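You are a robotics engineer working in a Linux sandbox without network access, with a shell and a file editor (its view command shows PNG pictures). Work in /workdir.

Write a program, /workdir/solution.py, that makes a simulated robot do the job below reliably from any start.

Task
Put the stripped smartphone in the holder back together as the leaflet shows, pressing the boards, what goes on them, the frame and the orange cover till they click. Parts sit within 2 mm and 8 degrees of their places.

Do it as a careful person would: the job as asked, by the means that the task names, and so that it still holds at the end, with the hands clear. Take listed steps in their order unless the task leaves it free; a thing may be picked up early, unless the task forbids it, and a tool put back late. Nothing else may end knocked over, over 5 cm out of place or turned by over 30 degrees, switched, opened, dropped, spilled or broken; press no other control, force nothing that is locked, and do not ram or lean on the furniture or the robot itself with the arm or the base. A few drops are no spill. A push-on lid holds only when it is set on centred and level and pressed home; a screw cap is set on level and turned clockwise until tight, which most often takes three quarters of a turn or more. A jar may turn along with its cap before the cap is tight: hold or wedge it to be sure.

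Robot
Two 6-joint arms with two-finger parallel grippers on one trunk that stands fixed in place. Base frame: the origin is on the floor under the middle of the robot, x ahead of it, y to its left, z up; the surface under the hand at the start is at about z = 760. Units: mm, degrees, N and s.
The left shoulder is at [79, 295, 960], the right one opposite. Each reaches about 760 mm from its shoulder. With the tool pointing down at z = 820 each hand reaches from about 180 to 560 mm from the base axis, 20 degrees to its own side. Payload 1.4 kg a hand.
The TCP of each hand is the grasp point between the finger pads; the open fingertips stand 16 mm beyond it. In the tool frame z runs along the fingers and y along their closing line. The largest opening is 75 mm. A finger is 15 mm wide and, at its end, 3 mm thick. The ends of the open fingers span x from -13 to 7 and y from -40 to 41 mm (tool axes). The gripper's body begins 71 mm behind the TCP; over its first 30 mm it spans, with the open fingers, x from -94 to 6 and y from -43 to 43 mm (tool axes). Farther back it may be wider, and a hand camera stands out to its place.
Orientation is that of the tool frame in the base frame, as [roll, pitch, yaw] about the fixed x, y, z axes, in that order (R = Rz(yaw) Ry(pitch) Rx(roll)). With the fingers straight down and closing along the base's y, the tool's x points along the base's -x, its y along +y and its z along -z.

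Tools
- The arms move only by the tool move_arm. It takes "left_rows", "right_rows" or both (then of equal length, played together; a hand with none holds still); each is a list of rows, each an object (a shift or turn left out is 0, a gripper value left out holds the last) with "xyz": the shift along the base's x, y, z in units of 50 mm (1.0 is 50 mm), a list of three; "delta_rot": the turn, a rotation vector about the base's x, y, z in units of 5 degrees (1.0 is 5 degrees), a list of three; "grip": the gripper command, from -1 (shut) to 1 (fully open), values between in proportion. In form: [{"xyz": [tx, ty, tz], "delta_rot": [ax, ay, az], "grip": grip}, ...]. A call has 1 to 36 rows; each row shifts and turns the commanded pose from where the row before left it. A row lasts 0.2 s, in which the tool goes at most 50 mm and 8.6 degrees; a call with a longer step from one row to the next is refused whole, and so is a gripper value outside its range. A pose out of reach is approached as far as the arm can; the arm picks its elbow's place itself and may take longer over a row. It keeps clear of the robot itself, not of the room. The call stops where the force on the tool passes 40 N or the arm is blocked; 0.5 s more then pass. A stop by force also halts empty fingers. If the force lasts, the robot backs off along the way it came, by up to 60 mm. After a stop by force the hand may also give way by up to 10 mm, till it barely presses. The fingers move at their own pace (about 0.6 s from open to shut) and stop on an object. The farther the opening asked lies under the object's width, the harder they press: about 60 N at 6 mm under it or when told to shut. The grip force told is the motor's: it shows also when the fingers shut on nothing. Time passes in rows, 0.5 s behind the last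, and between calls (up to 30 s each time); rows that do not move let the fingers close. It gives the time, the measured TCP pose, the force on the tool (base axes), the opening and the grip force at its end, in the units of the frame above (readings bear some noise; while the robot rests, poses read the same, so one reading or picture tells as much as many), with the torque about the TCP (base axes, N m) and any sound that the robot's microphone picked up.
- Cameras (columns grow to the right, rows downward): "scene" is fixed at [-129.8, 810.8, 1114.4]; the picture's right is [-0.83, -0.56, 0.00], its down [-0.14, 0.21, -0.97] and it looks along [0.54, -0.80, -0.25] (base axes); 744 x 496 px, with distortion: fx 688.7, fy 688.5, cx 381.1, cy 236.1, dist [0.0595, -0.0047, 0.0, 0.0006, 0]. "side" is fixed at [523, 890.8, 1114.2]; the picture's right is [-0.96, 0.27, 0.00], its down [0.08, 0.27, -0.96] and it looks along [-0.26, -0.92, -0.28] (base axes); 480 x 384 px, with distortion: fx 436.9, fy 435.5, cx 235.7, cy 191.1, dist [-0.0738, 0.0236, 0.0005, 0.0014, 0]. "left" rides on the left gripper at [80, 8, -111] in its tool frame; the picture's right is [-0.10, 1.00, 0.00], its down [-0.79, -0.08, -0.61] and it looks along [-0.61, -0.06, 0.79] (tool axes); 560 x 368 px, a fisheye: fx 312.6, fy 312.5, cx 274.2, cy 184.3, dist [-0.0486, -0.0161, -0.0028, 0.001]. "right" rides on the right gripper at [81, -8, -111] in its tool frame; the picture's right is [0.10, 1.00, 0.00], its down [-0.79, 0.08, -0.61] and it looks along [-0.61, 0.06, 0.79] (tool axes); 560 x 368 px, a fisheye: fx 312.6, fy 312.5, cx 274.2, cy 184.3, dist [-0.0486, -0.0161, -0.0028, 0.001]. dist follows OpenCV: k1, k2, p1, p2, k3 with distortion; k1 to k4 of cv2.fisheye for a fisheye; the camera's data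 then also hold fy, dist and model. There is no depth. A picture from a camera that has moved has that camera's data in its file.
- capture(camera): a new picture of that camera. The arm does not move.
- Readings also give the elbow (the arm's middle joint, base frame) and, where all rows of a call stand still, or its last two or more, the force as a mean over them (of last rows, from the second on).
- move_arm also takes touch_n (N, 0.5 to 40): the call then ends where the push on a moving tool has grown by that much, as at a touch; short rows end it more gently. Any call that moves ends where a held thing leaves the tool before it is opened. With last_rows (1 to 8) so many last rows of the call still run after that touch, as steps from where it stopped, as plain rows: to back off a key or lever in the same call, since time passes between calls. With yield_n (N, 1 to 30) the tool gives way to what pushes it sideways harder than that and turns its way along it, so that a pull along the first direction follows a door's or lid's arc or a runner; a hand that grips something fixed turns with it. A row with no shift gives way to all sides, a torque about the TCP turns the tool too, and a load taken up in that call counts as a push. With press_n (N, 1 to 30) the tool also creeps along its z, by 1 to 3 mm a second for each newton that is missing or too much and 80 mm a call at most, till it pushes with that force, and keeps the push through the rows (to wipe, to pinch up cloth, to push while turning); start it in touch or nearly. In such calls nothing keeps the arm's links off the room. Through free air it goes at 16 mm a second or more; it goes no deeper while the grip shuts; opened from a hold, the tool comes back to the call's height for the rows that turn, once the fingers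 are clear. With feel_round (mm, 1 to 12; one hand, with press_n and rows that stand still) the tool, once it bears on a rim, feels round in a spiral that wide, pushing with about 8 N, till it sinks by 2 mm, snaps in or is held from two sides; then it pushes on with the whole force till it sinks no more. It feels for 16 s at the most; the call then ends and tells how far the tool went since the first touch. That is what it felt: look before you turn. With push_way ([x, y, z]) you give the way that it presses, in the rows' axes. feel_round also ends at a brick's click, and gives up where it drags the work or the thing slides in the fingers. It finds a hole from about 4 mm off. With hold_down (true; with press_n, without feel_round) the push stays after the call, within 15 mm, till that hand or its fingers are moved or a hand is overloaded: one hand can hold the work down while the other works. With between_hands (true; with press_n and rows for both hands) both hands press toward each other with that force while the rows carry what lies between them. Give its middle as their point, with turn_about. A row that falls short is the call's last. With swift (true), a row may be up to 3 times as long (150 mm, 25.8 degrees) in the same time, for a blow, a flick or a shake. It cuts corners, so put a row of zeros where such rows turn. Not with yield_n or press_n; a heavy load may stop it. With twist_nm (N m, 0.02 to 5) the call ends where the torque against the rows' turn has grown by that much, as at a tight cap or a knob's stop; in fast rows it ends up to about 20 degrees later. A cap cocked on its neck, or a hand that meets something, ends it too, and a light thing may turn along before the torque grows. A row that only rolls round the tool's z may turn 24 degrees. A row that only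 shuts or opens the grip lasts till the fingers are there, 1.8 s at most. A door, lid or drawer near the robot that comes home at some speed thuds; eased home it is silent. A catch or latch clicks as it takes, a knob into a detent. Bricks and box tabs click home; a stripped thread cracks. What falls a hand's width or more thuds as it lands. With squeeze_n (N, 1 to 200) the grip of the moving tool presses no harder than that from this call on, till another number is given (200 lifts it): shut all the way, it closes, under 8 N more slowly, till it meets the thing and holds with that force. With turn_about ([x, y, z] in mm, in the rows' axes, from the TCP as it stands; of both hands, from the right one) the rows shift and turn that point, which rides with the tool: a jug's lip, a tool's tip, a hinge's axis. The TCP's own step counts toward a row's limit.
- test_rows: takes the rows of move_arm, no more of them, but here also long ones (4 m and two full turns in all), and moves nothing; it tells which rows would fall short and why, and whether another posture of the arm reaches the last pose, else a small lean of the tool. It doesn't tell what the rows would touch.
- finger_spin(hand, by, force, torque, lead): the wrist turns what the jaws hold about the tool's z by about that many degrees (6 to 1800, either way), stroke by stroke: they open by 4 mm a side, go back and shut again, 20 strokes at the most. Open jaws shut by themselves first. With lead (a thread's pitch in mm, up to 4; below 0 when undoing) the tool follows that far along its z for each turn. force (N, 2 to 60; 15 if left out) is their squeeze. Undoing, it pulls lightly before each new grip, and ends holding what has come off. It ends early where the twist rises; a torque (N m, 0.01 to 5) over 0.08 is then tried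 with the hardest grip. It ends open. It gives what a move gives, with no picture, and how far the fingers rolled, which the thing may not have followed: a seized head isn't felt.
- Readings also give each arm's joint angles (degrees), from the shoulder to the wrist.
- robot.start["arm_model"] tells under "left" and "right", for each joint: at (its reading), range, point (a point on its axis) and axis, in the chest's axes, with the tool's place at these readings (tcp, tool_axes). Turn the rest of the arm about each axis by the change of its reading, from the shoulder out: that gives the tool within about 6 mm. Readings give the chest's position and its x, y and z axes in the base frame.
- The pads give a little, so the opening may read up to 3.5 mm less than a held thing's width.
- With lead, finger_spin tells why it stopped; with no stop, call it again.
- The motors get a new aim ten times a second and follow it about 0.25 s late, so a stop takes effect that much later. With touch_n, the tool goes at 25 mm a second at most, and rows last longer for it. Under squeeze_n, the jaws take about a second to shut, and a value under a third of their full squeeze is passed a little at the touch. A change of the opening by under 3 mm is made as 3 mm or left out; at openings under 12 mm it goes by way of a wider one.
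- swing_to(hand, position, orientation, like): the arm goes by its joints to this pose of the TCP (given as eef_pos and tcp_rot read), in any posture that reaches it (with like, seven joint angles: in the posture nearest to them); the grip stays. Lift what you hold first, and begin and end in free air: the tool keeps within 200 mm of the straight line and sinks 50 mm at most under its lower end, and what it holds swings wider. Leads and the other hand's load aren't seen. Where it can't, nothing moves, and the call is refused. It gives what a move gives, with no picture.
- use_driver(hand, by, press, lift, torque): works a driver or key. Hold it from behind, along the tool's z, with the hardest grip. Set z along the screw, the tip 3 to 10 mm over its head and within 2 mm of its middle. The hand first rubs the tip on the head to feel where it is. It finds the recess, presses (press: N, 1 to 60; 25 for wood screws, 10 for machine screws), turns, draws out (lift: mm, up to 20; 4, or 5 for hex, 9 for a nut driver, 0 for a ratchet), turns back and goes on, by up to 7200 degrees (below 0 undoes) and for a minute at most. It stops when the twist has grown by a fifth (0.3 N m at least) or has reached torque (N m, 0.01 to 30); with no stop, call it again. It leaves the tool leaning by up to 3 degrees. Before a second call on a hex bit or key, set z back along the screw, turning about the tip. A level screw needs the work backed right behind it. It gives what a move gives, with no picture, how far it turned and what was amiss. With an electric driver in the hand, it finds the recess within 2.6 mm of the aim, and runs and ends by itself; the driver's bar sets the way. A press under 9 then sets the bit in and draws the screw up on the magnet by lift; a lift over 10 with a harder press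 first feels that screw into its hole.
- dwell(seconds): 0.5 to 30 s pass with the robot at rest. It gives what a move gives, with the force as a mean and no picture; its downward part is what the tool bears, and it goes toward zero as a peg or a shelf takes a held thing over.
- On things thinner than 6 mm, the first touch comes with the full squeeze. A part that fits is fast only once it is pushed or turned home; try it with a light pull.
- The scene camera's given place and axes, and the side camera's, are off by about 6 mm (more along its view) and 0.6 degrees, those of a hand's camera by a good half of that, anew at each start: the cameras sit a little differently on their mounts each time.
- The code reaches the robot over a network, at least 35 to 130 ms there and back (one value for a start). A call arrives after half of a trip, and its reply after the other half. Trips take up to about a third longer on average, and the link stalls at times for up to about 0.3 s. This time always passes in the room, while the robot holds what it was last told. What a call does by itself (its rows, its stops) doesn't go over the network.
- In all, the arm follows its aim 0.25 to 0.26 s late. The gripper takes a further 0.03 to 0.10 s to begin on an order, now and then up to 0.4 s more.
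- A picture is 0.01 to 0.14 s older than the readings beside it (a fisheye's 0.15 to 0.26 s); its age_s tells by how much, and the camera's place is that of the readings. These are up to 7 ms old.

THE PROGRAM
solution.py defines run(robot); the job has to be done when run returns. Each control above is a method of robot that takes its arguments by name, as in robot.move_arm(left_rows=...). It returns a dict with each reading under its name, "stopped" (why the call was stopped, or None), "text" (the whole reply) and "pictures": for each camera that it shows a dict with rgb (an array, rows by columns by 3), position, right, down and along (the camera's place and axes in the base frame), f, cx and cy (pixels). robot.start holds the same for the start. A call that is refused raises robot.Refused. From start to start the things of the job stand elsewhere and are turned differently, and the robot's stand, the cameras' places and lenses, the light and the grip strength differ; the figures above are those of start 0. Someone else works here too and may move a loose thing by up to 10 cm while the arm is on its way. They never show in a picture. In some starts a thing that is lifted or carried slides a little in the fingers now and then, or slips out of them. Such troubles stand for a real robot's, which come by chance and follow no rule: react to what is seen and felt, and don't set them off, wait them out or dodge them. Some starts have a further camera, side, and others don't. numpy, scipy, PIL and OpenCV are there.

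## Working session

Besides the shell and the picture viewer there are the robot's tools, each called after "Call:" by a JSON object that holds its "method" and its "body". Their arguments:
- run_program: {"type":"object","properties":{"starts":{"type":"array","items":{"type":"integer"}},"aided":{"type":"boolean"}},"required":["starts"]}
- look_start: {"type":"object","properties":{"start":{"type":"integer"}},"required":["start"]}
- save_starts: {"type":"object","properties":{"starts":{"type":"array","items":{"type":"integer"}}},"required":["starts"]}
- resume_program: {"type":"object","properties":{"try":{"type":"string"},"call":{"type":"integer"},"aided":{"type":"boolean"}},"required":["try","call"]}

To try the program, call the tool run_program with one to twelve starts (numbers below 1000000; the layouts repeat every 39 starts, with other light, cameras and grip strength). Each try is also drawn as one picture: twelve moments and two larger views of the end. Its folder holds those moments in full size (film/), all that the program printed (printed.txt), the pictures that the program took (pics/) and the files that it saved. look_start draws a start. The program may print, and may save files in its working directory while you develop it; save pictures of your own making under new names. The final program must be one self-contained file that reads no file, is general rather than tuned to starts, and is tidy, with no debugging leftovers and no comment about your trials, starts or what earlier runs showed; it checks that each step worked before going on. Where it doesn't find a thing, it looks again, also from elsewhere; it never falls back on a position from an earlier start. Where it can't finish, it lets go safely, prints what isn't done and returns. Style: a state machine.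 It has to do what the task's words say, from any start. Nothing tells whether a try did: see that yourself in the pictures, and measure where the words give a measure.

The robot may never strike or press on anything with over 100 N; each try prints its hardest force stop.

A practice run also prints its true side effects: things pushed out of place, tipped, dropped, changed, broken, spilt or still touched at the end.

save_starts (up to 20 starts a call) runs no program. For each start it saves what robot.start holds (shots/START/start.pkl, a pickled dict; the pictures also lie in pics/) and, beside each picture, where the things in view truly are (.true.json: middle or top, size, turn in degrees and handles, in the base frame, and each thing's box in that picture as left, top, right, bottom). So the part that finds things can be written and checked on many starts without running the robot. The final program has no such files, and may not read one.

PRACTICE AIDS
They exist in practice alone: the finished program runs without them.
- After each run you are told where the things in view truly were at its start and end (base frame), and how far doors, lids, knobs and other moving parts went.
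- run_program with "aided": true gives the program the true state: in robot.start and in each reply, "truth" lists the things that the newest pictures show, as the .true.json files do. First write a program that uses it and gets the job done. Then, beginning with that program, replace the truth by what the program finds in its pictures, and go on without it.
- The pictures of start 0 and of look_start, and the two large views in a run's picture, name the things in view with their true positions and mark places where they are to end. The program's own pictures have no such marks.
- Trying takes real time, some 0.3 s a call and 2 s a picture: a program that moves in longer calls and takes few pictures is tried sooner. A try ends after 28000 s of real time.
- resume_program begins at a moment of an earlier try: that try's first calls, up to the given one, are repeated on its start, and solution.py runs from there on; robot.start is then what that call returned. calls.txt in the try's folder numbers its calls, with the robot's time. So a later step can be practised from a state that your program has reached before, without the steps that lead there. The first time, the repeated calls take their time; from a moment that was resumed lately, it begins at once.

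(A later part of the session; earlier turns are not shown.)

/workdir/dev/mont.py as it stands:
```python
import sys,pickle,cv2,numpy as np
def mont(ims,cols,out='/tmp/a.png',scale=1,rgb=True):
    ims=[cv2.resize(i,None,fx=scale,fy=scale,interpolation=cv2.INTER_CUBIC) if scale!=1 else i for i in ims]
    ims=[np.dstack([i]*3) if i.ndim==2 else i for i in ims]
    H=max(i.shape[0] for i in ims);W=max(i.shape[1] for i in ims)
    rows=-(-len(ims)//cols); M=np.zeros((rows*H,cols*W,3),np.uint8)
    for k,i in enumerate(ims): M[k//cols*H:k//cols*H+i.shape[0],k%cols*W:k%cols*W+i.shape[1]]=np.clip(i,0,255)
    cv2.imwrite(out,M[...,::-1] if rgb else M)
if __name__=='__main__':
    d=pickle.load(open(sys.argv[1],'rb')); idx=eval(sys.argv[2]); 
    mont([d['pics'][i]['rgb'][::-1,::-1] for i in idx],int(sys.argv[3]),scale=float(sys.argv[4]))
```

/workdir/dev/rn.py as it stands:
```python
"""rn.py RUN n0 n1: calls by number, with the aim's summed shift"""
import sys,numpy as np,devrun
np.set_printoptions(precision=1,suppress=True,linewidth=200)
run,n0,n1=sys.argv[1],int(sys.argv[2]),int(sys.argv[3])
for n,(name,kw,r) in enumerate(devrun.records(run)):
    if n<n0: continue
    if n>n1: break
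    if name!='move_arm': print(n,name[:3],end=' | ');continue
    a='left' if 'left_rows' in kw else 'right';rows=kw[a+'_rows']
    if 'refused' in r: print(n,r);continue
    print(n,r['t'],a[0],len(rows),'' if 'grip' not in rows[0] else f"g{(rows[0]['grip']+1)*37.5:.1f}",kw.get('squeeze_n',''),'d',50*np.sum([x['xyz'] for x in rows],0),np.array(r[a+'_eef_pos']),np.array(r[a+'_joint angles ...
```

```bash
cd /workdir/dev; ./pl '033_start209' battery 3000; ./pl '033_start225' wide 3000;  ./pl '033_start225' shield 3000; ./pl '033_start225' sim 3000; ./pl '033_start231' shield 3000; ./pl '033_start231' sim 3000
```

```text
033_start209  hold (right, 0, 90, 0) shut -1.2 out 2.82 3.0 L [0.22 0.18 2.57] yaw 0.1 cornered [1. 1.] [2.71 0.4 1.42] yaw 0.2 L [-0.19 0.14 0.01] yaw -0.0 cornered [1. -1.] [2.17 1. 0.6] yaw -0.3 level [4.12 -1.09 1.42 0.66 0.18 0.07] L [-1. 0.72 -0.3] yaw 0.3 cornered [-1. 1.] [3.17 0.36 0.09] yaw 0.3 L [-0.31 1.12 -0.15] yaw -0.0 cornered [-1. -1.] [-0.3 3.62 0.07] yaw -0.5 L [-0.25 -1.09 -0.3] yaw -0.2 =LAY_DOWN O 7-0 hold (right, 0, 90, 0) shut -1.2 out 3.8 3.0 L [0.06 -0.67 0.03] yaw -0.1 L [-0.36 0.86 1.87] yaw 0.2 L [0.35 0.09 -0.3] yaw 0.0 cornered [-1. 1.] [4.7 0.63 -0.97] yaw 0.8 L [0.03 -2.49 -0.3] yaw -0.2 L [-0.36 -0.55 -0.3] yaw -0.2 L [-1.19 -2.44 -0.3] yaw -0.1 =LAY_DOWN O 7-0 hold (right, 0, 90, 1) shut -1.2 out 2.95 3.0 L [-2.23 -3.3 -1.39] yaw 0.1 L [0.93 -0.55 -0.3] yaw 0.1 cornered [1. 1.] [4.08 0.92 -0.3] yaw 0.1 L [1.39 -1.41 -0.3] yaw -0.1 cornered [1. -1.] [3.02 2.83 -0.46] yaw -0.4 L [-1.69 -3.27 -0.31] yaw 0.1 L [1.94 1.72 -0.3] yaw 0.1 cornered [-1. 1.] [3.01 3.54 -0.4] yaw 0.5 L [0.4 -0.6 -0.3] yaw -0.1 cornered [-1. -1.] [2.88 4.15 -0.3] yaw -0.3 L [-0.4 -1.41 -0.3] yaw 0.0 =LAY_DOWN O 7-0 hold (right, 0, 90, -2) shut -1.2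 out 3.27 3.0 L [-1.48 -3.12 -0.3] yaw 0.0 L [0.28 -0.8 -0.29] yaw -0.3 cornered [1. 1.] [3.31 1.14 -0.33] yaw -0.1 L [-0.64 -2.16 -0.3] yaw -0.2 L [0.45 -2.21 -0.3] yaw -0.2 L [0.04 -0.57 -0.24] yaw -0.0 cornered [1. -1.] [1.23 1.4 -0.29] yaw 0.1 level [4.82 -0.93 -0.21 0.56 0.1 -0.56] L [1.25 -1.08 -0.38] yaw -0.2 L [-1.35 -1.17 -0.3] yaw -0.1 L [-1.41 -3.04 -0.3] yaw -0.2 L [-0.49 0.81 -0.3] yaw -0.0 cornered [1. 1.] [2.21 1.94 -0.53] yaw 0.1 =LAY_DOWN O 7-0 hold (right, 0, -90, -2) shut -1.2 out 2.72 3.0 L [3.51 -0.05 -0.3] yaw -0.4 L [1.41 0.55 -0.3] yaw -0.3 cornered [1. 1.] [5.25 2.57 -0.3] yaw -0.3 L [0.52 0.66 -0.3] yaw -0.1 cornered [1. -1.] [0.75 0.61 -0.39] yaw -0.5 level [4.95 -1.79 -0.04 0.71 -0.11 -0.37] L [0.21 1.28 -0.3] yaw 0.1 L [0.29 1.17 -0.3] yaw 0.0 cornered [-1. -1.] [0.17 1.53 -0.47] yaw -0.1 level [-3.35 0.93 0.04 0.62 0.17 -0.39] L [1.24 1.74 -0.15] yaw 0.1 =LAY_DOWN O 7-0 hold (right, 0, 90, 0) shut -1.2 out 2.65 3.0 L [-1.57 -4.26 -0.3] yaw -0.0 L [1.64 -1.49 -0.3] yaw -0.3 cornered [1. 1.] [5.4 2.07 -0.52] yaw -0.1 L [-0.7 -1.09 -0.3] yaw -0.1 cornered [1. -1.] [1.69 4.33 -0.33] yaw -0.2 L [-0.32 -2.25 -0.3] yaw 0.2 L [-0.48 -3.36 -0.3] yaw -0.1 L [2.78 0.23 -0.3] yaw -0.4 L [-1.37 0.01 -0.28] yaw -0.0 L [0.25 -2.23 -0.3] yaw -0.1 =LAY_DOWN O 7-0
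033_start225  hold (right, 1, 0, 4) =EXAMINE =EXAMINE hold (left, 1, 0, 4) shut -1.3 out 3.13 2.8 L [0.64 -0.06 -0.27] yaw -0.5 L [1.21 -0.75 2.65] yaw 0.7 cornered [-1. 1.] [0.56 1.52 2.47] yaw 1.1 level [-3.17 3.72 5.18 -0.71 0.85 -0.02] L [6.11 -2.4 7.1] yaw -0.2 L [5.07 1.43 5.56] yaw -0.4 L [0.56 -1.39 3.61] yaw -0.9TROUBLE the left hand met something stopped in row 2 (left hand): the arm was blocked (hand on something outside); the commanded pose is now the measured one =LAY_DOWN O 4-0 hold (left, 1, 0, 3) shut -1.3 out 1.1 2.8 shut -1.3 out 1.64 2.8 L [4.7 -1.11 6.88] yaw 0.7 L [4.83 -1.2 5.57] yaw 0.8 L [3.11 -0.27 5.2] yaw 0.6 L [2.2 0.97 2.8] yaw -0.7 cornered [-1. -1.] [0.57 1.39 2.43] yaw -1.5 level [-1.07 -2.03 3.48 0.71 -0.65 -0.] L [3.21 -0.11 2.62] yaw 0.9 L [0.53 -0.54 2.71] yaw 0.8 L [1.91 -1.37 4.14] yaw -0.4 L [2.43 -0.46 2.78] yaw 0.5 cornered [-1. 1.] [0.49 1.23 2.66] yaw 0.7 level [-7.24 4.6 3.31 -0.31 1.02 0.07] =LAY_DOWN O 4-0 hold (left, 1, 0, 4) shut -1.3 out 1.98 2.8 L [0.66 0.43 4.86] yaw -0.3 cornered [1. 1.] [4.46 -1.26 4.63] yaw -0.0 L [4.03 -1.24 5.29] yaw 0.8 L [1.01 0.4 5.25] yaw 0.8TROUBLE the left hand met something stopped in row 2 (left hand): the arm was blocked (hand on something outside); the commanded pose is now the measured one =LAY_DOWN O 4-0 hold (left, 1, 0, 3) shut -1.3 out 0.73 2.8 shut -1.3 out 1.77 2.8 L [3. -0.55 6.53] yaw 0.8 L [2.23 0.24 6.32] yaw 0.9TROUBLE the left hand met something stopped in row 2 (left hand): the arm was blocked; the commanded pose is now the measured one =LAY_DOWN O 4-0 hold (left, 1, 0, 4) shut -1.3 out 1.4 2.8 shut -1.3 out 2.27 2.8 L [1.1 -0.13 6.92] yaw -0.5 cornered [1. 1.] [6.26 -0.4 4.46] yaw 0.2 L [2.19 0.25 5.7] yaw 0.6 cornered [-1. 1.] [-1.17 2.83 2.38] yaw 1.4 L [4.27 -0.68 2.99] yaw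 -0.2 L [2.11 0.6 2.82] yaw -0.2 cornered [-1. -1.] [1.54 -0.84 2.65] yaw -1.1 level [-5.77 -8.46 2.55 -0.12 -0.01 -0.5] L [2.22 0.44 1.73] yaw 0.9 L [-1.98 1.64 2.] yaw 0.7 L [4.49 -0.1 0.84] yaw -0.3 L [1.1 0.91 1.03] yaw -0.4 =LAY_DOWN O 4-0
033_start225  hold (left, 1, 0, 3) shut -1.15 out 0.12 2.1 shut -1.15 out 0.51 2.1 shut -1.15 out 2.51 2.1 L [0.36 -1.28 -0.3] yaw 0.2 cornered [-1. 1.] [-0.35 -0.43 0.26] yaw 0.2 level [0.69 -0.03 0.79 -1.12 -0.01 0.23] O 3-0 S 0.85 [0.34 -0.64 1.93 -4.68 -0.71 -0.41] =PRESS P True
033_start225  hold (left, 1, 0, 4) shut -1.3 out 0.58 2.1 shut -1.3 out 2.12 2.1 L [0.47 -1.58 1.31] yaw -0.4 cornered [-1. -1.] [-0.1 -1.72 0.11] yaw -0.4 L [-1.54 -0.31 -0.3] yaw -0.4 cornered [1. 1.] [2.03 -0.46 -0.25] yaw -0.0 level [2.51 -0.12 0.41 -1.21 -0.04 0.05] O 2-0 S 1.13 [0.38 -0.31 1.5 -0.09 0.04 1.15] =PRESS P True
033_start231  hold (left, 1, 0, 4) shut -1.25 out 0.45 2.1 shut -1.05 out 0.75 2.1 L [-0.32 -0.49 -0.3] yaw 0.1 cornered [-1. 1.] [-1.62 -1.96 -0.1] yaw 0.1 L [2.45 -2.51 -0.07] yaw -0.2 L [-0.24 -0.87 2.62] yaw -0.1 cornered [-1. -1.] [-0.92 1.08 0.35] yaw -0.9 level [1.45 -1.39 0.37 0.87 -0.84 0.2] O 3-0 S 0.89 [-1.65 -2.11 1.62 -0.55 -0.54 -0.64] =RUB rubbed [0.75 1.] [1.19 3.73 -1.05] S 0.90 [0.95 -3.31 1.67 -3.34 -0.72 0.02] =RUB rubbed [-0.28 1.] [-0.67 1.91 -1.99] rubbed [-0.28 1.] [-0.83 3.03 -1.99] rubbed [-0.28 1.] [-0.7 3.57 -1.68] S 0.97 [2.03 -3.62 1.3 -0.74 -0.19 2.16] hold (right, 1, 0, 4) spot on holder 0.75 0.75 [0.56 -0.17 -0.18 -0.4 -1.21 -0.34] missed -14.05 37.7 None S 0.93 [2.35 -3.7 1.29 0.31 -0.66 1.85] hold (left, 1, 0, 4) spot on holder 0.9 0.76 [0.5 0.32 -0.3 1.12 -0.08 1.31] shut -1.25 out 2.19 2.1 L [0.28 1.52 -0.08] yaw 0.4 cornered [-1. 1.] [-1.59 -0.6 -0.14] yaw 0.5 level [-2.08 8.86 1.67 0.91 1.03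 0.36] L [0.43 -0.42 0.77] yaw -0.0 cornered [-1. -1.] [-2.8 3.7 -0.03] yaw -1.4 L [0.92 -2.27 1.] yaw -0.4 L [1.29 -3.16 1.53] yaw 0.1 L [-2.64 -3.87 3.54] yaw 0.0 L [-2.89 -2.88 2.78] yaw -0.0 L [1.38 -0.73 3.19] yaw -0.1 =LAY_DOWN O 3-0 hold (left, 1, 0, 4) shut -1.05 out -0.35 2.1 shut -1.25 out 0.31 2.1 shut -1.05 out 0.1 2.1 shut -1.25 out 1.47 2.1 L [0.42 -0.65 1.64] yaw 0.0 L [-2.92 -1.46 2.74] yaw -0.9 L [0.9 -0.76 0.56] yaw -0.4 cornered [-1. -1.] [2.8 3.83 0.96] yaw -1.7 L [2.3 -1.44 1.96] yaw -0.3 L [0.26 0.63 1.48] yaw 0.0 L [-0.27 -0.07 2.58] yaw 0.5 cornered [-1. 1.] [4.31 2.38 0.35] yaw 0.5 level [-7.9 4.66 0.28 -0.17 1.09 -0.43] L [2.06 -1.55 2.64] yaw -0.3 =LAY_DOWN O 3-0 hold (right, 1, 0, 4) shut -1.05 out -0.27 2.1 shut -1.25 out 0.67 2.1 shut -1.05 out 0.22 2.1 shut -1.25 out 1.54 2.1 L [3.27 -1.5 0.4] yaw -0.6 L [-1.42 3.68 1.55] yaw -0.8 L [-2.01 -0.97 0.33] yaw -0.3 L [-1.75 3.69 2.25] yaw 0.2 L [-0.13 2.49 0.36] yaw -0.1 L [-0.95 1.87 0.92] yaw -0.1 cornered [-1. 1.] [-1.34 0.56 -0.78] yaw 1.3 level [-4.35 8.73 -2. 0.59 0.28 1.56] L [-3.75 0.2 -0.3] yaw 0.3 L [-0.93 1.33 -0.3] yaw 0.5 L [-1.8 -0.29 0.08] yaw -1.3 cornered [-1. -1.] [-3.41 7.54 -2.55] yaw -1.3 L [-2.73 -1.76 -0.3] yaw 0.2 L [0.94 0.6 -0.3] yaw -0.0 =LAY_DOWN O 3-0 hold (left, 1, 0, 3) shut -1.25 out 0.5 2.1 shut -1.25 out 0.15 2.1 shut -1.25 out 1.02 2.1 L [2.37 -0.7 3.66] yaw -0.3 cornered [-1. 1.] [6.14 2.14 -0.05] yaw -0.1 L [-2.29 -0.04 -0.3] yaw -0.3 L [0.59 -1.73 -0.3] yaw -0.5 L [0.54 -1.59 -0.44] yaw -0.1 cornered [-1. 1.] [1.72 0.15 -1.66] yaw 0.1 level [-4.66 5.38 0.38 -0.58 0.21 0.45] L [0.73 -0.08 0.04] yaw -1.2 L [1.1 -0.22 1.05] yaw 0.1 cornered [-1. 1.] [4.37 0.86 0.33] yaw 0.3 =LAY_DOWN O 3-0 hold (left, 1, 0, 4) shut -1.25 out -0.44 2.1 shut -1.05 out -0.09 2.1 shut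 -1.25 out 1.49 2.1 L [-0.27 -1.58 -0.3] yaw -0.4 cornered [-1. 1.] [1.93 3.67 -1.3] yaw 0.3 L [-4.87 0.92 -0.98] yaw -0.4 L [-1.62 -2.26 -0.3] yaw -0.8 L [0.15 -1.71 -0.28] yaw -0.2 cornered [-1. -1.] [-3.6 5.19 -1.64] yaw -1.9 L [1.23 0.21 0.7] yaw 0.
033_start231  hold (left, 1, 0, 4) shut -1.2 out 0.75 2.1 shut -1.2 out 0.62 2.1 shut -1.0 out 0.23 2.1 shut -1.3 out 1.33 2.1 L [0.9 1.48 -0.03] yaw 0.8 cornered [-1. 1.] [-2.06 -0.46 0.56] yaw 0.4 level [1.66 -0.11 1.38 -1.07 0.2 0.] O 2-0 S 0.96 [0.34 -0.57 1.47 0.26 -0.36 -1.12] =PRESS P True
```

View /workdir/runs/033_start225/film.png

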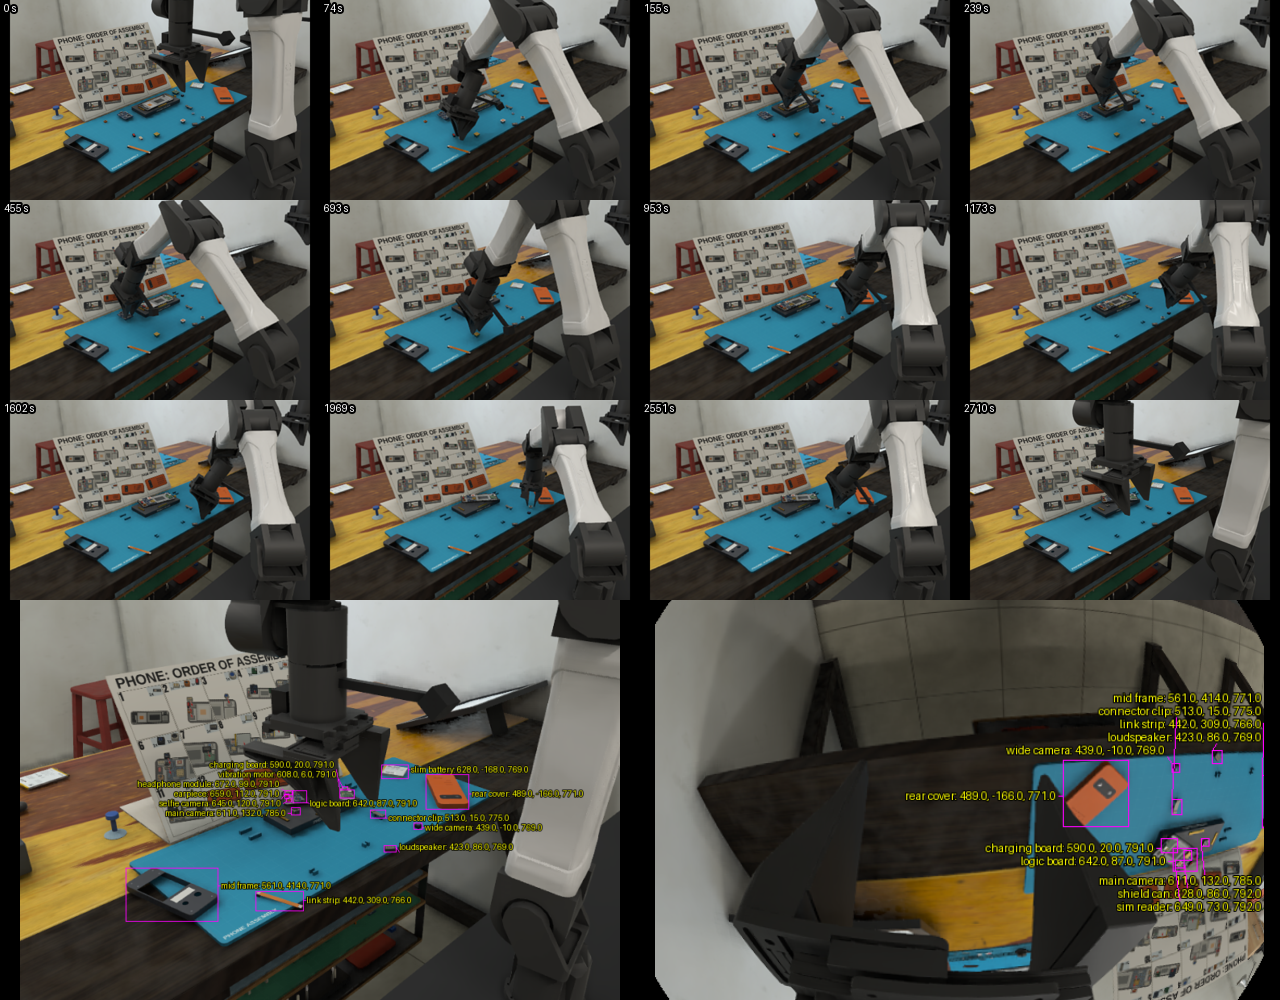

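```bash
cd /workdir/dev; cat vs.py lv.py; python lv.py 033_start225 wide | head -30; ./lg 033_start225 "PLAN wide" 70 | cut -c1-200 | tail -50
```

```text
"""vs.py RUN n n .. [RUN n ..]: the middle of the views with these call numbers"""
from pre import *
from mont import mont
ims=[];full='-f' in sys.argv
for a in sys.argv[1:]:
    if a=='-f': continue
    if 'start' in a: V={v.n:v for v in loadviews(a)};continue
    im=V[int(a)].rgb;im=cv2.resize(im,None,fx=.8,fy=.8,interpolation=cv2.INTER_AREA) if full else cv2.resize(im[95:275,160:385],None,fx=2,fy=2,interpolation=cv2.INTER_CUBIC)
    im=np.clip(im*1.3,0,255).astype(np.uint8);cv2.putText(im,a,(2,13),0,.5,(255,255,0),1);ims.append(im)
mont(ims,4)
"""lv.py RUN part [k0 k1]: call numbers of the views of a part"""
from pre import *
V=[v for v in loadviews(sys.argv[1]) if v.tag[1] and v.tag[1].startswith(sys.argv[2])]
print(*[f'{v.n}{"h"*(v.held is not None)}' for v in V][slice(*map(int,sys.argv[3:])) if sys.argv[3:] else slice(None)])
577 579 581 583 585 587 589 592 595 601 603h 606h 608h 615h 623h 629h 641h 644h 648h 663h 679h 685h 693h 701 705 710 712h 721 723h 726h 728h 743h 759h 772h 785h 789h 800h 803h 809h 815h 821h 834h 848h 858h 863h 873h 876h 879h 886 890 896 898h 901h 905h 920h 929h 936h 951h 959h 972h 979 982 989 991h 997 999h 1002h 1004h 1019h 1035h 1043h 1051 1055 1058 1060h 1066 1068h 1071h 1074h 1089h 1097h 1104h 1119h 1129h 1139h 1145h 1154h 1164h 1167h 1176h 1179h 1190h 1200h 1203h 1212h 1220h
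 shut -1.3 out 3.13 2.8
== INSERT wide camera t 834.0
 q [19.76 52.58 71. 19.19 102.48 12.5 ]
 held share 0.51 like 0.73 [-0.11 0.02 0.13 0.12 -0.3 -0.09]
 landed 5 [-1.42 -0.11 3.74] -> [0.64 -0.06 -0.27] yaw -0.5
 slid 0 [-1.6 -1.19 6.52] [6.52 -1.96]
 lift short 4.92 6.6
 held share 0.53 like 0.68 [-0.18 0.03 0.01 0.02 0.24 -0.01]
 (bench share 0.4 163.11 call 629 )
 landed 2 [-1.17 -0.26 3.57] -> [1.21 -0.75 2.65] yaw 0.7
 dragged 1 [0.28 0.79 2.63]
 dragged 0 [-3.38 -3.04 -0.17 0.63 1.82 3.32]
 (bench share 0.38 156.96 call 641 )
 cornered [-1. 1.] [0.56 1.52 2.47] yaw 1.1
 level [-3.17 3.72 5.18 -0.71 0.85 -0.02]
 (bench share 0.43 177.2 call 648 )
 held share 0.48 like 0.62 [-0.14 0.04 0.07 0.07 0.35 -0.03]
 (bench share 0.38 154.16 call 663 )
 landed 10 [2.82 -1.12 6.12] -> [6.11 -2.4 7.1 ] yaw -0.2
 (bench share 0.39 157.56 call 679 )
 landed 10 [-0.45 0.23 5.05] -> [5.07 1.43 5.56] yaw -0.4
 (bench share 0.35 144.68 call 685 )
 landed 3 [-3.52 0.43 2.15] -> [0.56 -1.39 3.61] yaw -0.9
TROUBLE the left hand met something stopped in row 2 (left hand): the arm was blocked (hand on something outside); the commanded pose is now the measured one
== RECOVER wide camera t 931.4
 lift short 7.96 15
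== LAY_DOWN wide camera t 934.6
 (bench share 0.42 169.6 call 693 )
 opened 9.8 0.1 [0.1 0. -0.01] {'snap': 4, 'pop': 0}
== PLAN wide camera t 948.4
 hold ('left', 1, 0, 3) 0.6 (0, 0) False
== PICK wide camera t 948.4
 spot 0.71 [-0.17 -0.83 0. 0. 0. 0. ]
 near share 0.78 like 0.60 [0.32 -0.51 0. 0. -0. -0.15]
 near share 0.80 like 0.58 [-0.12 0.28 -0. -0. -0. -0.89]
 at grasp 4 [-0.47 -0.33 1.17 -0.37 0.04 -0.73] [44.01 44.01 90.18 21.69 109.96 36.64]
 (bench share 0.42 155.44 call 712 )
 held share 0.62 like 0.47 [-0. -0.07 1.1 0.02 -0.77 0. ]
 shut -1.3 out 1.1 2.8
 (bench share 0.43 146.5 call 721 )
 near share 0.76 like 0.55 [-0. -0.35 0. -0. -0. -0.72]
 at grasp 7 [-0.48 0.95 0.06 -0.6 0.08 -0.68] [44.06 43.72 90.51 21.69 109.81 35.99]
 (bench share 0.4 148.93 call 723 )
 held share 0.61 like 0.45 [0. -0.05 1.5 -0.02 -0.57 0.01]
 shut -1.3 out 1.64 2.8
== INSERT wide camera t 979.9
 q [18.82 58.9 53.67 36.87 98.96 12.99]
 held share 0.60 like 0.59 [-0.02 -0.11 0.01 0.16 0.41 -0.08]
 landed 10 [3.08 -1.65 5.69] -> [4.7 -1.11 6.88] yaw 0.7
 landed 10 [0.63 -0.08 4.51] -> [4.83 -1.2 5.57] yaw 0.8
```

```bash
cd /workdir/dev; cat src/40_arm.py
```

```text
# ---------------------------------------------------------------- an arm

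class Trouble(Exception):
    """A step that didn't go as planned."""


class Dropped(Trouble):
    """The part has left the fingers."""


class Blocked(Trouble):
    """The hand has met something, or takes its own firm push for that; it has eased off."""


class Chain:
    """An arm's joints as its motors reckon them, in the base frame."""

    def __init__(self, start, name):
        model = start["arm_model"][name]
        chest = pose(np.array(start["chest axes"]).T, start["chest position"])
        self.used = [i for i, (low, high) in enumerate(model["range"]) if high > low]
        self.zero = np.array(model["at"])[self.used] * DEG
        self.limits = np.array(model["range"])[self.used].T * DEG
        self.points = apply(chest, model["point"])[self.used]
        self.axes = unit(np.array(model["axis"]) @ chest[:3, :3].T)[self.used]
        self.tool = chest @ pose(np.array(model["tool_axes"]).T, model["tcp"])
        self.tool[:3, :3] = Rotation.from_matrix(self.tool[:3, :3]).as_matrix()

    def forward(self, q):
        """The tool's pose and its Jacobian."""
        rotation, place, axes, points = np.eye(3), np.zeros(3), [], []
        for axis, point, angle in zip(self.axes, self.points, q - self.zero):
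            axes.append(rotation @ axis)
            points.append(rotation @ point + place)
            rotation = rotation @ spin(axis, angle)
            place = points[-1] - rotation @ point
        tool = pose(rotation, place) @ self.tool
        a, r = np.array(axes).T, (tool[:3, 3] - np.array(points)).T
        return tool, np.array([a[1] * r[2] - a[2] * r[1], a[2] * r[0] - a[0] * r[2], a[0] * r[1] - a[1] * r[0], *a])

    def guess(self, goal):
        """Rough joint angles for a pose; None where the arm is too short for it."""
        upper, fore = np.linalg.norm(np.diff(self.points[1:4], axis=0), axis=1)
        shoulder = self.points[1] - self.points[0]
        x, y, z = apply(goal, WRIST) - self.points[0]
        bearing = math.atan2(y, x)
        pitch = math.atan2(goal[0, 2] * math.cos(bearing) + goal[1, 2] * math.sin(bearing), -goal[2, 2])
        out = math.hypot(x, y) - math.hypot(*shoulder[:2]) - WRIST_LINK * math.sin(pitch)
        up = z - shoulder[2] + WRIST_LINK * math.cos(pitch)
        span = math.hypot(out, up)
        if span > upper + fore + 2:
            return None
        bend = max(0.25, 2 * math.acos(min(1.0, span / (upper + fore))))
        raised = math.atan2(out, up) - bend / 2
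        roll = (math.atan2(-goal[0, 1], goal[1, 1]) - bearing + math.pi) % (2 * math.pi) - math.pi
        return np.array([bearing * self.axes[0, 2], raised, bend + 0.25, math.pi - pitch - raised - bend - 0.25,
                         math.pi / 2, roll * self.axes[5, 2]])

    def solve(self, goal, q, margin=0.0):
        """Joint angles for a pose, sought from q on; None where it is out of reach."""
        weights, last = np.array([1, 1, 1, 200, 200, 200.0]), math.inf
        for count in range(60):
            tool, jacobian = self.forward(q)
            miss = miss_between(tool, goal) * weights
            size = np.linalg.norm(miss)
            if size < 0.01:
                return q
            if count > 8 and size > 0.97 * last:
                break
            a, last = jacobian * weights[:, None], size
            change = np.linalg.solve(a.T @ a + np.eye(6) * (0.1 + 5 * size), a.T @ miss)
            q = np.clip(q + change * min(1, 0.5 / np.abs(change).max()), self.limits[0] + margin, self.limits[1] - margin)
        return None


class Arm:
    """One arm with its hand and camera. Poses are those of the true hand, in the mat frame.

    A Kalman filter learns from each picture of the bench how the true hand differs from the
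    readings: the base's pose, joint offsets, sag, the tool's seat and the joints' passing play.
    """

    BASE, OFFSET, SAG, SEAT, PLAY = slice(0, 6), slice(6, 12), slice(12, 15), slice(15, 21), slice(21, 27)
    PLAY_SPREAD = np.array([0.16, 0.1, 0.12, 0.24, 0.2, 0.2]) * DEG
    FRICTION = np.array([0.34, 0.97, 0.58, 0.29, 0.4, 0.53]) * DEG      # by how much a joint trails its aim
    LEAST = np.array([0.03, 0.04, 0.08, 0.08, 0.08, 0.2]) * DEG     # smaller steps aren't worth a kick
    STIFFNESS = np.array([80, 80, 80, 10, 10, 10.0]) * 1000     # N mm a radian
    FLEX = 0.07     # the share of a load by which the links bend
    MOST_LAG = 118.0        # the robot takes an aim that stays farther off for a blocked arm

    def __init__(self, robot, name, sounds):
        self.robot, self.name, self.sounds = robot, name, sounds
        self.side = 1 if name == "left" else -1
        self.chain = Chain(robot.start, name)
        self.gripped = None     # the opening at which the fingers hold a part
        self.clicked = False
        self.read(robot.start)
        self.aim = self.q.copy()
        self.mount = inverse(self.reading) @ View(robot.start["pictures"][name]).camera
        self.base = np.eye(4)
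        self.state = np.zeros(27)
        self.state[[4, 7]] = -0.8 * DEG, 0.65 * DEG
        self.spread = np.diag(np.concatenate([
            [20, 30, 5, 0.5 * DEG, 0.5 * DEG, 3 * DEG], np.array([1, 1, 1.5, 2.5, 2.5, 2.5]) * DEG,
            np.full(3, 0.7 * DEG), [0.5, 0.5, 0.5, 0.25 * DEG, 0.25 * DEG, 0.25 * DEG], self.PLAY_SPREAD]) ** 2)
        self.seen_at = self.q.copy()
        self.stickiness = np.ones(6)
        self.load = np.zeros(6)     # the part of the aim that makes the hand press
        self.rest = self.chain.solve(hand_pose((270, 340 * self.side, 1000), 10 * self.side), self.q)

    # -- where the hand is

    def read(self, reply):
        self.reply = reply
        angles = Rotation.from_euler("xyz", reply[self.name + "_tcp_rot"], degrees=True)
        self.reading = pose(angles.as_matrix(), reply[self.name + "_eef_pos"])
        joints = np.array(reply[self.name + "_joint angles"])[self.chain.used] * DEG
        tool, jacobian = self.chain.forward(joints)
        weights = np.repeat([1 / 0.04, 1 / (0.035 * DEG)], 3)
        slopes = jacobian * weights[:, None]
        self.q = joints + np.linalg.solve(slopes.T @ slopes + np.eye(6) / (0.05 * DEG) ** 2,
                                          slopes.T @ (weights * miss_between(tool, self.reading)))
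        self.force = np.array(reply.get(self.name + "_mean force", reply[self.name + "_force"]))
        self.opening, self.squeeze = reply[self.name + "_width"], reply[self.name + "_grasp_force"]
        heard = str(reply.get("heard"))
        self.sounds.update(snap=heard.count("snap"), pop=heard.count("pop"))
        if "snap" in heard or "pop" in heard:
            self.clicked = heard.rfind("snap") > heard.rfind("pop")

    def slack(self, q, state):
        """True joint angles less the read ones."""
        slack = state[self.OFFSET] + state[self.PLAY]
        slack[1:4] += state[self.SAG] * [math.sin(q[1]) + math.sin(q[1] + q[2]) - 1.5,
                                        math.sin(q[1] + q[2]) - 0.8, math.cos(q[1] + q[2] + q[3]) + 0.9]
        return slack

    def hand_at(self, q, state=None):
        state = self.state if state is None else state
        tool = self.chain.forward(q + self.slack(q, state))[0]
        return from_twist(state[self.BASE]) @ self.base @ tool @ from_twist(state[self.SEAT])

    @property
    def hand(self):
        return self.hand_at(self.q)

    @property
    def kick(self):
        """A passing push of the aim that overcomes friction, which grows with the shoulder's load."""
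        return (self.FRICTION + [0, 0.52 * DEG * abs(math.sin(self.q[1])), 0, 0, 0, 0]) * self.stickiness

    @property
    def shoulder(self):
        return apply(self.base, self.chain.points[0])

    def joints_for(self, hand, near=None, margin=2.0):
        """The readings at which the true hand has this pose, or None."""
        tool = inverse(from_twist(self.state[self.BASE]) @ self.base) @ hand @ inverse(from_twist(self.state[self.SEAT]))
        guess = self.chain.guess(tool)
        q = None if guess is None else self.chain.solve(tool, guess if near is None else near, -4 * DEG)
        if q is None:
            return None
        q = q - self.slack(q, self.state)
        low, high = self.chain.limits
        return q if np.all(q > low + margin * DEG) and np.all(q < high - margin * DEG) else None

    def capture(self):
        """A picture from the hand's camera, with the readings that belong to it."""
        view = View(self.robot.capture(camera=self.name)["pictures"][self.name])
        view.q, view.opening = self.q, self.opening
        return view

    def inside(self, view):
        """A view as one of the hand's own frame, for looking at what the fingers hold."""
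        view = copy.copy(view)
        view.camera = self.mount
        view.hide_hand(self.mount, 1)
        return view

    def locate(self, view, edges, cargo=()):
        """Finds the bench in a picture, learns from it, and gives the view its true camera pose."""
        if self.load.any():     # a hand that presses is bent, and teaches nothing
            known = self.state.copy(), self.spread.copy(), self.seen_at, self.load
            self.load = np.zeros(6)
            self.spread[self.PLAY, self.PLAY] += np.diag((2 * self.PLAY_SPREAD) ** 2)
            self.locate(view, edges, cargo)
            self.state, self.spread, self.seen_at, self.load = known
            return view
        kept = np.ones(27)
        kept[self.PLAY] = 0.9 * np.exp(-np.abs(view.q - self.seen_at) / (1.5 * DEG))
        self.state, self.spread, self.seen_at = self.state * kept, self.spread * np.outer(kept, kept), view.q
        self.spread[self.PLAY, self.PLAY] += np.diag((1 - kept[self.PLAY] ** 2) * self.PLAY_SPREAD ** 2)
        hand = self.hand_at(view.q)
        view.camera = hand @ self.mount
        view.hide_hand(self.mount, 3, cargo)
        slopes = np.array([to_twist(hand @ inverse(self.hand_at(view.q, self.state + nudge))) / 1e-4
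                           for nudge in 1e-4 * np.eye(27)]).T
        information = np.linalg.inv(slopes @ self.spread @ slopes.T)
        fit = fit_edges([(view, edges)], np.eye(4), information, (6, 4, 2.5, 1.5))
        if fit.share < 0.5 or np.trace(np.linalg.inv(information)[:3, :3]) > 10 ** 2:
            tries = [fit_edges([(view, edges)], guess, information, (10, 7, 4, 2.5, 1.5), np.eye(4))
                     for guess in find_bench(view)]
            fit = max([fit] + tries, key=lambda f: f.matched)
        view.fit = fit      # dev
        if fit.matched > 40 and fit.share > 0.3:
            gain = self.spread @ slopes.T @ information
            self.state = self.state + gain @ to_twist(fit.pose)
            self.spread = self.spread - gain @ (np.linalg.inv(information) - np.linalg.inv(fit.information)) @ gain.T
            self.spread = (self.spread + self.spread.T) / 2
            view.camera = inverse(fit.pose) @ view.camera
            left = inverse(self.hand_at(view.q)) @ view.camera @ inverse(self.mount)
            self.state[self.SEAT] = to_twist(from_twist(self.state[self.SEAT]) @ left)
        view.hand = view.camera @ inverse(self.mount)
        return view

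    def find_mount(self, views):
        """Learns from the fingers' outlines how the camera truly sits on the hand."""
        for view in views:
            view.camera = np.eye(4)
        sights = [(view, moved(finger_edges(view.opening), inverse(self.mount))) for view in views]
        tries = [fit_edges(sights, shift(x, y), certainty((2, 2, 4), 0.2), (8, 5, 3, 2, 1.5), np.eye(4))
                 for x in (-3, 0, 3) for y in (-3, 0, 3)]
        fit = max(tries, key=lambda f: f.matched)
        self.mount = self.mount @ inverse(fit.pose)
        return fit

    # -- room

    def clearance(self, hand, opening=FULL_OPENING):
        """How far the hand's body keeps from the bench, the leaflet and the robot's stand."""
        hull = apply(hand, HAND_HULL)
        near_holder = np.all(np.abs(hull[:, :2]) < np.array(HOLDER[:2]) + 30, axis=1)
        gaps = [(hull[:, 2] - np.where(near_holder, 32, 11)).min()]
        hull = np.vstack([hull, apply(hand, finger_corners(opening, 1)), apply(hand, finger_corners(opening, -1))])
        aside = np.maximum(LEAFLET_SPAN[0] - hull[:, 1], hull[:, 1] - LEAFLET_SPAN[1]) - 25
        gaps.append(np.maximum((hull - LEAFLET_FOOT) @ LEAFLET_NORMAL, aside).min())
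        return min(*gaps, self.from_stand(hull))

    def from_stand(self, points):
        """How far points keep from the robot's stand and shoulders."""
        points = apply(inverse(self.base), points)
        return min(np.maximum(points[:, 0] - STAND_FRONT, points[:, 2] - STAND_TOP).min() - 10,
                   np.linalg.norm(np.abs(points[:, :2]) - np.abs(self.chain.points[0, :2]), axis=1).min() - PILLAR)

    def reach(self, hand, opening=FULL_OPENING, near=None):
        """Joint angles for a pose that leaves the hand room, or None."""
        return self.joints_for(hand, near) if self.clearance(hand, opening) > 3 else None

    def above(self, q):
        """Postures that lead from this one up to the travelling height."""
        hand, postures = self.hand_at(q), []
        inward = unit((self.shoulder - hand[:3, 3]) * [1, 1, 0])
        while hand[2, 3] < TRAVEL_Z - 1:
            rise = min(TRAVEL_Z - hand[2, 3], 25.0)
            for draw in (0, 0.3, 0.7, 1.5):
                higher = shift(*(rise * (UP + draw * inward))) @ hand
                found = self.joints_for(higher, postures[-1] if postures else q, 0.5)
                if found is not None and found[2] > min(q[2], 14 * DEG) - DEG:
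                    break
            else:
                break
            hand = higher
            postures.append(found)
        return postures

    def passable(self, start, end):
        ends = [self.hand_at(start), self.hand_at(end)]
        hands = [self.hand_at(start + (end - start) * part) for part in np.linspace(0, 1, 14)[1:-1]]
        return (min(map(self.clearance, hands)) > min(15, *(self.clearance(hand) - 3 for hand in ends))
                and min(hand[2, 3] for hand in hands) > min(TRAVEL_Z, *(hand[2, 3] for hand in ends)) - 8)

    def route(self, end):
        """Postures that lead to a goal over everything on the bench."""
        out, back = [self.aim] + self.above(self.aim), [end] + self.above(end)
        ways = [[]]
        for part in (0.3, 0.6, 1.0):
            ways.append([q + part * (self.rest - q) * [0, 1, 1, 1, 1, 0] for q in (out[-1], back[-1])])
        for way in ways:
            stops = [out[-1]] + way + [back[-1]]
            if all(self.passable(a, b) for a, b in zip(stops, stops[1:])):
                break
        return out[1:] + way + back[::-1]

    # -- moving

    def rows(self, path):
        tools = [self.chain.forward(q)[0] for q in [self.aim, *path]]
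        return [{"xyz": ((b[:3, 3] - a[:3, 3]) / 50).tolist(),
                 "delta_rot": (to_vector(b[:3, :3] @ a[:3, :3].T) / (5 * DEG)).tolist()}
                for a, b in zip(tools, tools[1:])]

    def play(self, path, opening=None, **options):
        """Sends joint angles as rows."""
        rows = self.rows(path)
        if opening is not None:
            rows[0]["grip"] = float(np.clip(2 * opening / FULL_OPENING - 1, -1, 1))
        for chunk in np.array_split(rows, math.ceil(len(rows) / 36)):
            self.read(self.robot.move_arm(**{self.name + "_rows": list(chunk)}, **options))
            if self.reply["stopped"]:
                self.aim, self.load = self.q.copy(), np.zeros(6)
            if self.gripped and (self.opening < self.gripped - 2.5 or self.squeeze < 8 or "left the tool" in str(self.reply["stopped"])):
                self.aim, self.gripped = self.q.copy(), None
                raise Dropped("the part slipped out of the fingers")
            if self.reply["stopped"]:
                return False
        self.aim = np.array(path[-1])
        return True

    def ramp(self, stops, speed=35.0, start=None):
        """Joint angles from the aim through these postures, in steps that a row can make."""
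        path = []
        for start, end in zip([self.aim if start is None else start] + stops, stops):
            knots = [self.chain.forward(start + (end - start) * part)[0] for part in np.linspace(0, 1, 7)]
            steps = np.array([apart(a, b) for a, b in zip(knots, knots[1:])])
            count = max(1, math.ceil(6.3 * (steps / (speed, min(7.5, speed))).max()))
            path += [start + (end - start) * i / count for i in range(1, count + 1)]
        return path

    def travel(self, end, opening=None):
        """Goes to a posture through free air."""
        if end is None:
            raise Trouble(f"the {self.name} arm doesn't reach that far")
        self.stickiness = np.ones(6)
        for _ in range(3):
            path = self.ramp(self.route(end))
            way = np.sign(end - ([self.aim] + path)[max(len(path) - 3, 0)])
            went = self.play(path + [end + 0.9 * way * self.kick, end], opening)
            if went and np.all(np.array(apart(self.hand, self.hand_at(end))) < (14, 3)):
                return
            self.aim = self.q.copy()
        raise Trouble(f"the {self.name} arm can't get to its goal")

    def slopes(self, point, q):
        """How a point of the hand moves, and the hand turns, with each joint."""
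        jacobian = np.kron(np.eye(2), self.base[:3, :3]) @ self.chain.forward(q + self.slack(q, self.state))[1]
        jacobian[:3] += np.cross(jacobian[3:].T, self.hand_at(q)[:3, :3] @ point).T
        return jacobian

    def step(self, stops, speed=12.0, opening=None, first=()):
        """Moves through these postures, with a kick that frees the joints from friction."""
        end = stops[-1]
        change = end - ([self.q] + stops)[-2]
        way = np.sign(change) * (np.abs(change) > self.LEAST)
        path = self.ramp([*first, *(q + way * self.kick for q in self.ramp(stops, speed, self.q))])
        if not self.play(path + [end, end], opening):
            raise Blocked(f"the {self.name} hand met something")

    def line(self, goal, point=TIP):
        """Postures that carry a point of the hand straight to where it is in a pose."""
        start, stops = self.hand @ shift(*point), [self.q]
        miss = miss_between(start, goal @ shift(*point))
        count = math.ceil(max(np.linalg.norm(miss[:3]) / 12, np.linalg.norm(miss[3:]) / (3 * DEG), 0.1))
        for part in np.arange(1, count + 1) / count:
            there = pose(from_vector(part * miss[3:]) @ start[:3, :3], start[:3, 3] + part * miss[:3])
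            stops.append(self.joints_for(there @ shift(*-point), stops[-1], 1.0))
            if stops[-1] is None:
                raise Trouble(f"the {self.name} arm doesn't reach that far")
        return stops[1:]

    def glide(self, goal, point=TIP, speed=12.0, opening=None):
        self.aim = self.q.copy()
        self.step(self.line(goal, point), speed, opening)

    def servo(self, goal, mm, degrees=1.0, point=TIP, tries=10):
        """Brings a point of the hand to where it is in a pose near by; tells whether it got within the tolerance."""
        tolerance = np.concatenate([np.broadcast_to(mm, 3), np.broadcast_to(degrees, 3) * DEG])
        weights = tolerance[:3].min() / tolerance
        for count in range(tries + 1):
            miss = miss_between(self.hand @ shift(*point), goal @ shift(*point))
            self.aim = self.q.copy()
            self.count = count      # dev
            if np.abs(miss / tolerance).max() < 1 + max(count - tries / 2, 0) / tries:
                return True
            if count == tries:
                return False
            if np.linalg.norm(miss[:3]) > 5 or np.linalg.norm(miss[3:]) > 2.5 * DEG:
                self.glide(shift(z=np.clip(-0.25 * miss[2], 0, 5)) @ goal, point)       # long steps scatter
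                continue
            slopes = self.slopes(point, self.q) * weights[:, None]
            reluctance = np.diag(np.array([0.2, 0.3, 1, 0.6, 1, 0.8]) * (1 if count else 0.3) / DEG) ** 2
            change = np.linalg.solve(slopes.T @ slopes + reluctance, slopes.T @ (weights * miss))
            before = self.q
            self.step([self.aim + change * (0.7 if count else 0.9)])
            made, asked = (self.q - before) * np.sign(change), np.abs(change) > 1.5 * self.LEAST
            self.stickiness *= np.where(asked & (made < 0.2 * np.abs(change)), 1.08, 1)
            self.stickiness *= np.where(asked & (made > 1.5 * np.abs(change) + self.LEAST), 0.9, 1)
            self.stickiness = np.clip(self.stickiness, 0.7, 1.4)

    def land(self, drop, early, point=TIP):
        """Goes straight down onto what lies this far below, or up to so much higher, and stays lightly on it."""
        self.aim, start = self.q.copy(), apply(self.hand, point)[2]
        self.step(self.line(shift(z=-drop - 3.5) @ self.hand, point), 3.0)
        for _ in range(3):
            if start - apply(self.hand, point)[2] < drop - early:       # friction has held the arm up
                self.play([self.aim + self.line(shift(z=-2) @ self.hand, point)[-1] - self.q] * 2)
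        self.load = self.aim - self.q

    def bear(self, forces, point=TIP, stops=None):
        """Presses with these forces in turn at a point of the hand, which meanwhile passes through postures."""
        anchor, path = self.aim - self.load - self.q, []
        for force, q in zip(forces, stops or [self.q] * len(forces)):
            slopes = self.slopes(point, q)
            self.load = slopes[:3].T @ force / self.STIFFNESS
            # a stretched arm digs in, or lifts off, where its shoulder lags behind a sideways move
            dive = abs(slopes[2, 1]) * np.linalg.solve(slopes, [*force[:2], 0, 0, 0, 0])[1]
            self.load[1] += self.kick[1] * np.sign(dive) * np.clip((abs(dive) - 3) / 6, 0, 0.8)
            path.append(anchor + q + self.load)
        lag = np.linalg.norm(slopes[:3] @ self.load)
        if lag > self.MOST_LAG:
            self.load *= self.MOST_LAG / lag
            path += [path[-1], path[-1], anchor + q + self.load]
        if not self.play(self.ramp(path) + path[-1:]):
            raise Blocked(f"the {self.name} hand met something")

    def ease(self):
        """Stops pressing, all but enough to keep the hand from springing up."""
        goal = self.q + np.clip(self.load, -self.kick, self.kick) * [0, 0.6, 0.6, 0, 0, 0] - self.FLEX * self.load
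        self.load = np.zeros(6)
        self.play(self.ramp([goal + 0.25 * (self.aim - goal), goal], 7) + [goal])

    def lift(self, rise):
        """Stops pressing and rises, straight or, where the arm is too short for that, towards the shoulder."""
        self.load = np.zeros(6)
        inward = unit((self.shoulder - self.hand[:3, 3]) * [1, 1, 0])
        goals = [shift(*(rise * (UP + draw * inward))) @ self.hand for draw in (0, 0.3, 0.8)]
        goal = next((goal for goal in goals if self.joints_for(goal, self.q, 1.0) is not None), goals[0])
        with contextlib.suppress(Blocked):
            self.step(self.line(goal), 8, None, self.ramp([self.q]) + [self.q])
        for _ in range(2):
            if self.hand[2, 3] < goal[2, 3] - 0.4 * rise:
                log("  lift short", goal[2, 3] - self.hand[2, 3], rise)  # dev
                self.glide(shift(z=goal[2, 3] - self.hand[2, 3]) @ self.hand, speed=5)

    def grip(self, opening, squeeze):
        self.gripped = None
        self.play([self.aim] * (2 + min(5, int(abs(opening - self.opening) / 3))), opening, squeeze_n=squeeze)

    def park(self):
        if np.abs(self.q - self.rest).max() > 3 * DEG:
            self.travel(self.rest)
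```

```bash
cd /workdir/dev; python vs.py -f 033_start225 606 608 615 623 629 641 648 663; python rn.py 033_start225 609 625 | cut -c1-220
```

```text
609 840.2 l 3   d [-0.6  0.3 -3.2] [615.6 129.6 822.3] [16.3 57.8 57.9 32.5 91.3 15.3] F [ 4.5 -1.1  0.1] w 8.7 42.3  
610 841.5 l 3   d [-1.9  1.  -5.2] [614.2 130.1 813.1] [16.2 58.8 57.7 32.4 91.  15.4] F [ 0.7 -0.8 -2.1] w 8.7 42.6  
611 842.7 l 3   d [-0.3  0.3  1.6] [613.7 130.3 813.6] [16.2 58.8 57.5 32.8 91.  15.4] F [-0.7 -0.2 -0.2] w 8.7 42.3  
612 843.9 l 3   d [0.1 0.2 1.2] [613.4 131.  816.6] [16.1 58.4 57.6 33.1 91.  15.4] F [ 0.7 -0.3  0.5] w 8.7 42.2  
613 845.1 l 3   d [ 0.3 -0.3 -0.9] [613.3 130.4 815.9] [16.2 58.5 57.7 32.9 91.2 15.4] F [-5.2  0.5 -0.9] w 8.7 42.5  
614 846.7 l 5   d [ 0.  -0.1 -7.2] [615.1 129.8 811.3] [16.2 59.  57.8 32.  91.2 15.4] F [-1.6  1.   0.6] w 8.7 42.2  
615 cap | 616 847.8 l 2   d [-15.4   4.9 -21.4] [614.2 129.6 810.1] [16.3 59.3 57.3 32.6 91.2 15.4] F [-5.4  2.1  3.2] w 8.7 42.2  
617 848.9 l 2   d [12.  -0.4  2.3] [615.5 130.8 810.3] [16.1 59.3 57.4 32.2 91.2 15.4] F [-4.4  0.1  4.7] w 8.7 42.0  
618 849.9 l 2   d [ 4.1  0.2 -2.2] [615.9 131.1 810.2] [16.1 59.3 57.4 32.1 91.3 15.4] F [-2.4  0.   4.8] w 8.7 42.2  
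619 850.9 l 2   d [ 5.7 -0.3  3.3] [623.  130.4 811.1] [16.1 59.5 57.5 30.2 91.7 15.4] F [-3.4  0.4  3.3] w 8.7 42.1  
620 852.5 l 5   d [ 3.1 -4.3 26.9] [618.9 131.7 812.7] [16.1 58.7 58.6 30.4 91.7 15.3] F [ 5.4 -2.3  0.1] w 8.7 42.5  
621 853.9 l 4   d [-0.1  0.1  4.9] [619.2 131.9 819.2] [16.1 58.4 57.4 31.9 91.7 15.3] F [-5.3  2.2 -1.4] w 8.7 42.7  
622 855.9 l 7   d [-4.5 -1.8 -1.8] [615.5 131.4 817.4] [17.6 47.7 85.6  0.  96.3 14.7] F [ 2.2 -0.7 -0.9] w 8.7 43.1  
623 cap | 624 857.8 l 3   d [-2.5 -2.6 -2.7] [613.4 129.8 814.6] [17.9 47.7 86.3 -0.7 96.6 14.7] F [-0.3 -0.4  0. ] w 8.7 42.5  
625 859.0 l 3   d [-0.4 -1.1 -0.1] [612.6 128.  814.8] [18.1 47.7 86.3 -0.7 96.6 14.6] F [ 1.3 -0.7 -0.2] w 8.7 42.2  
```

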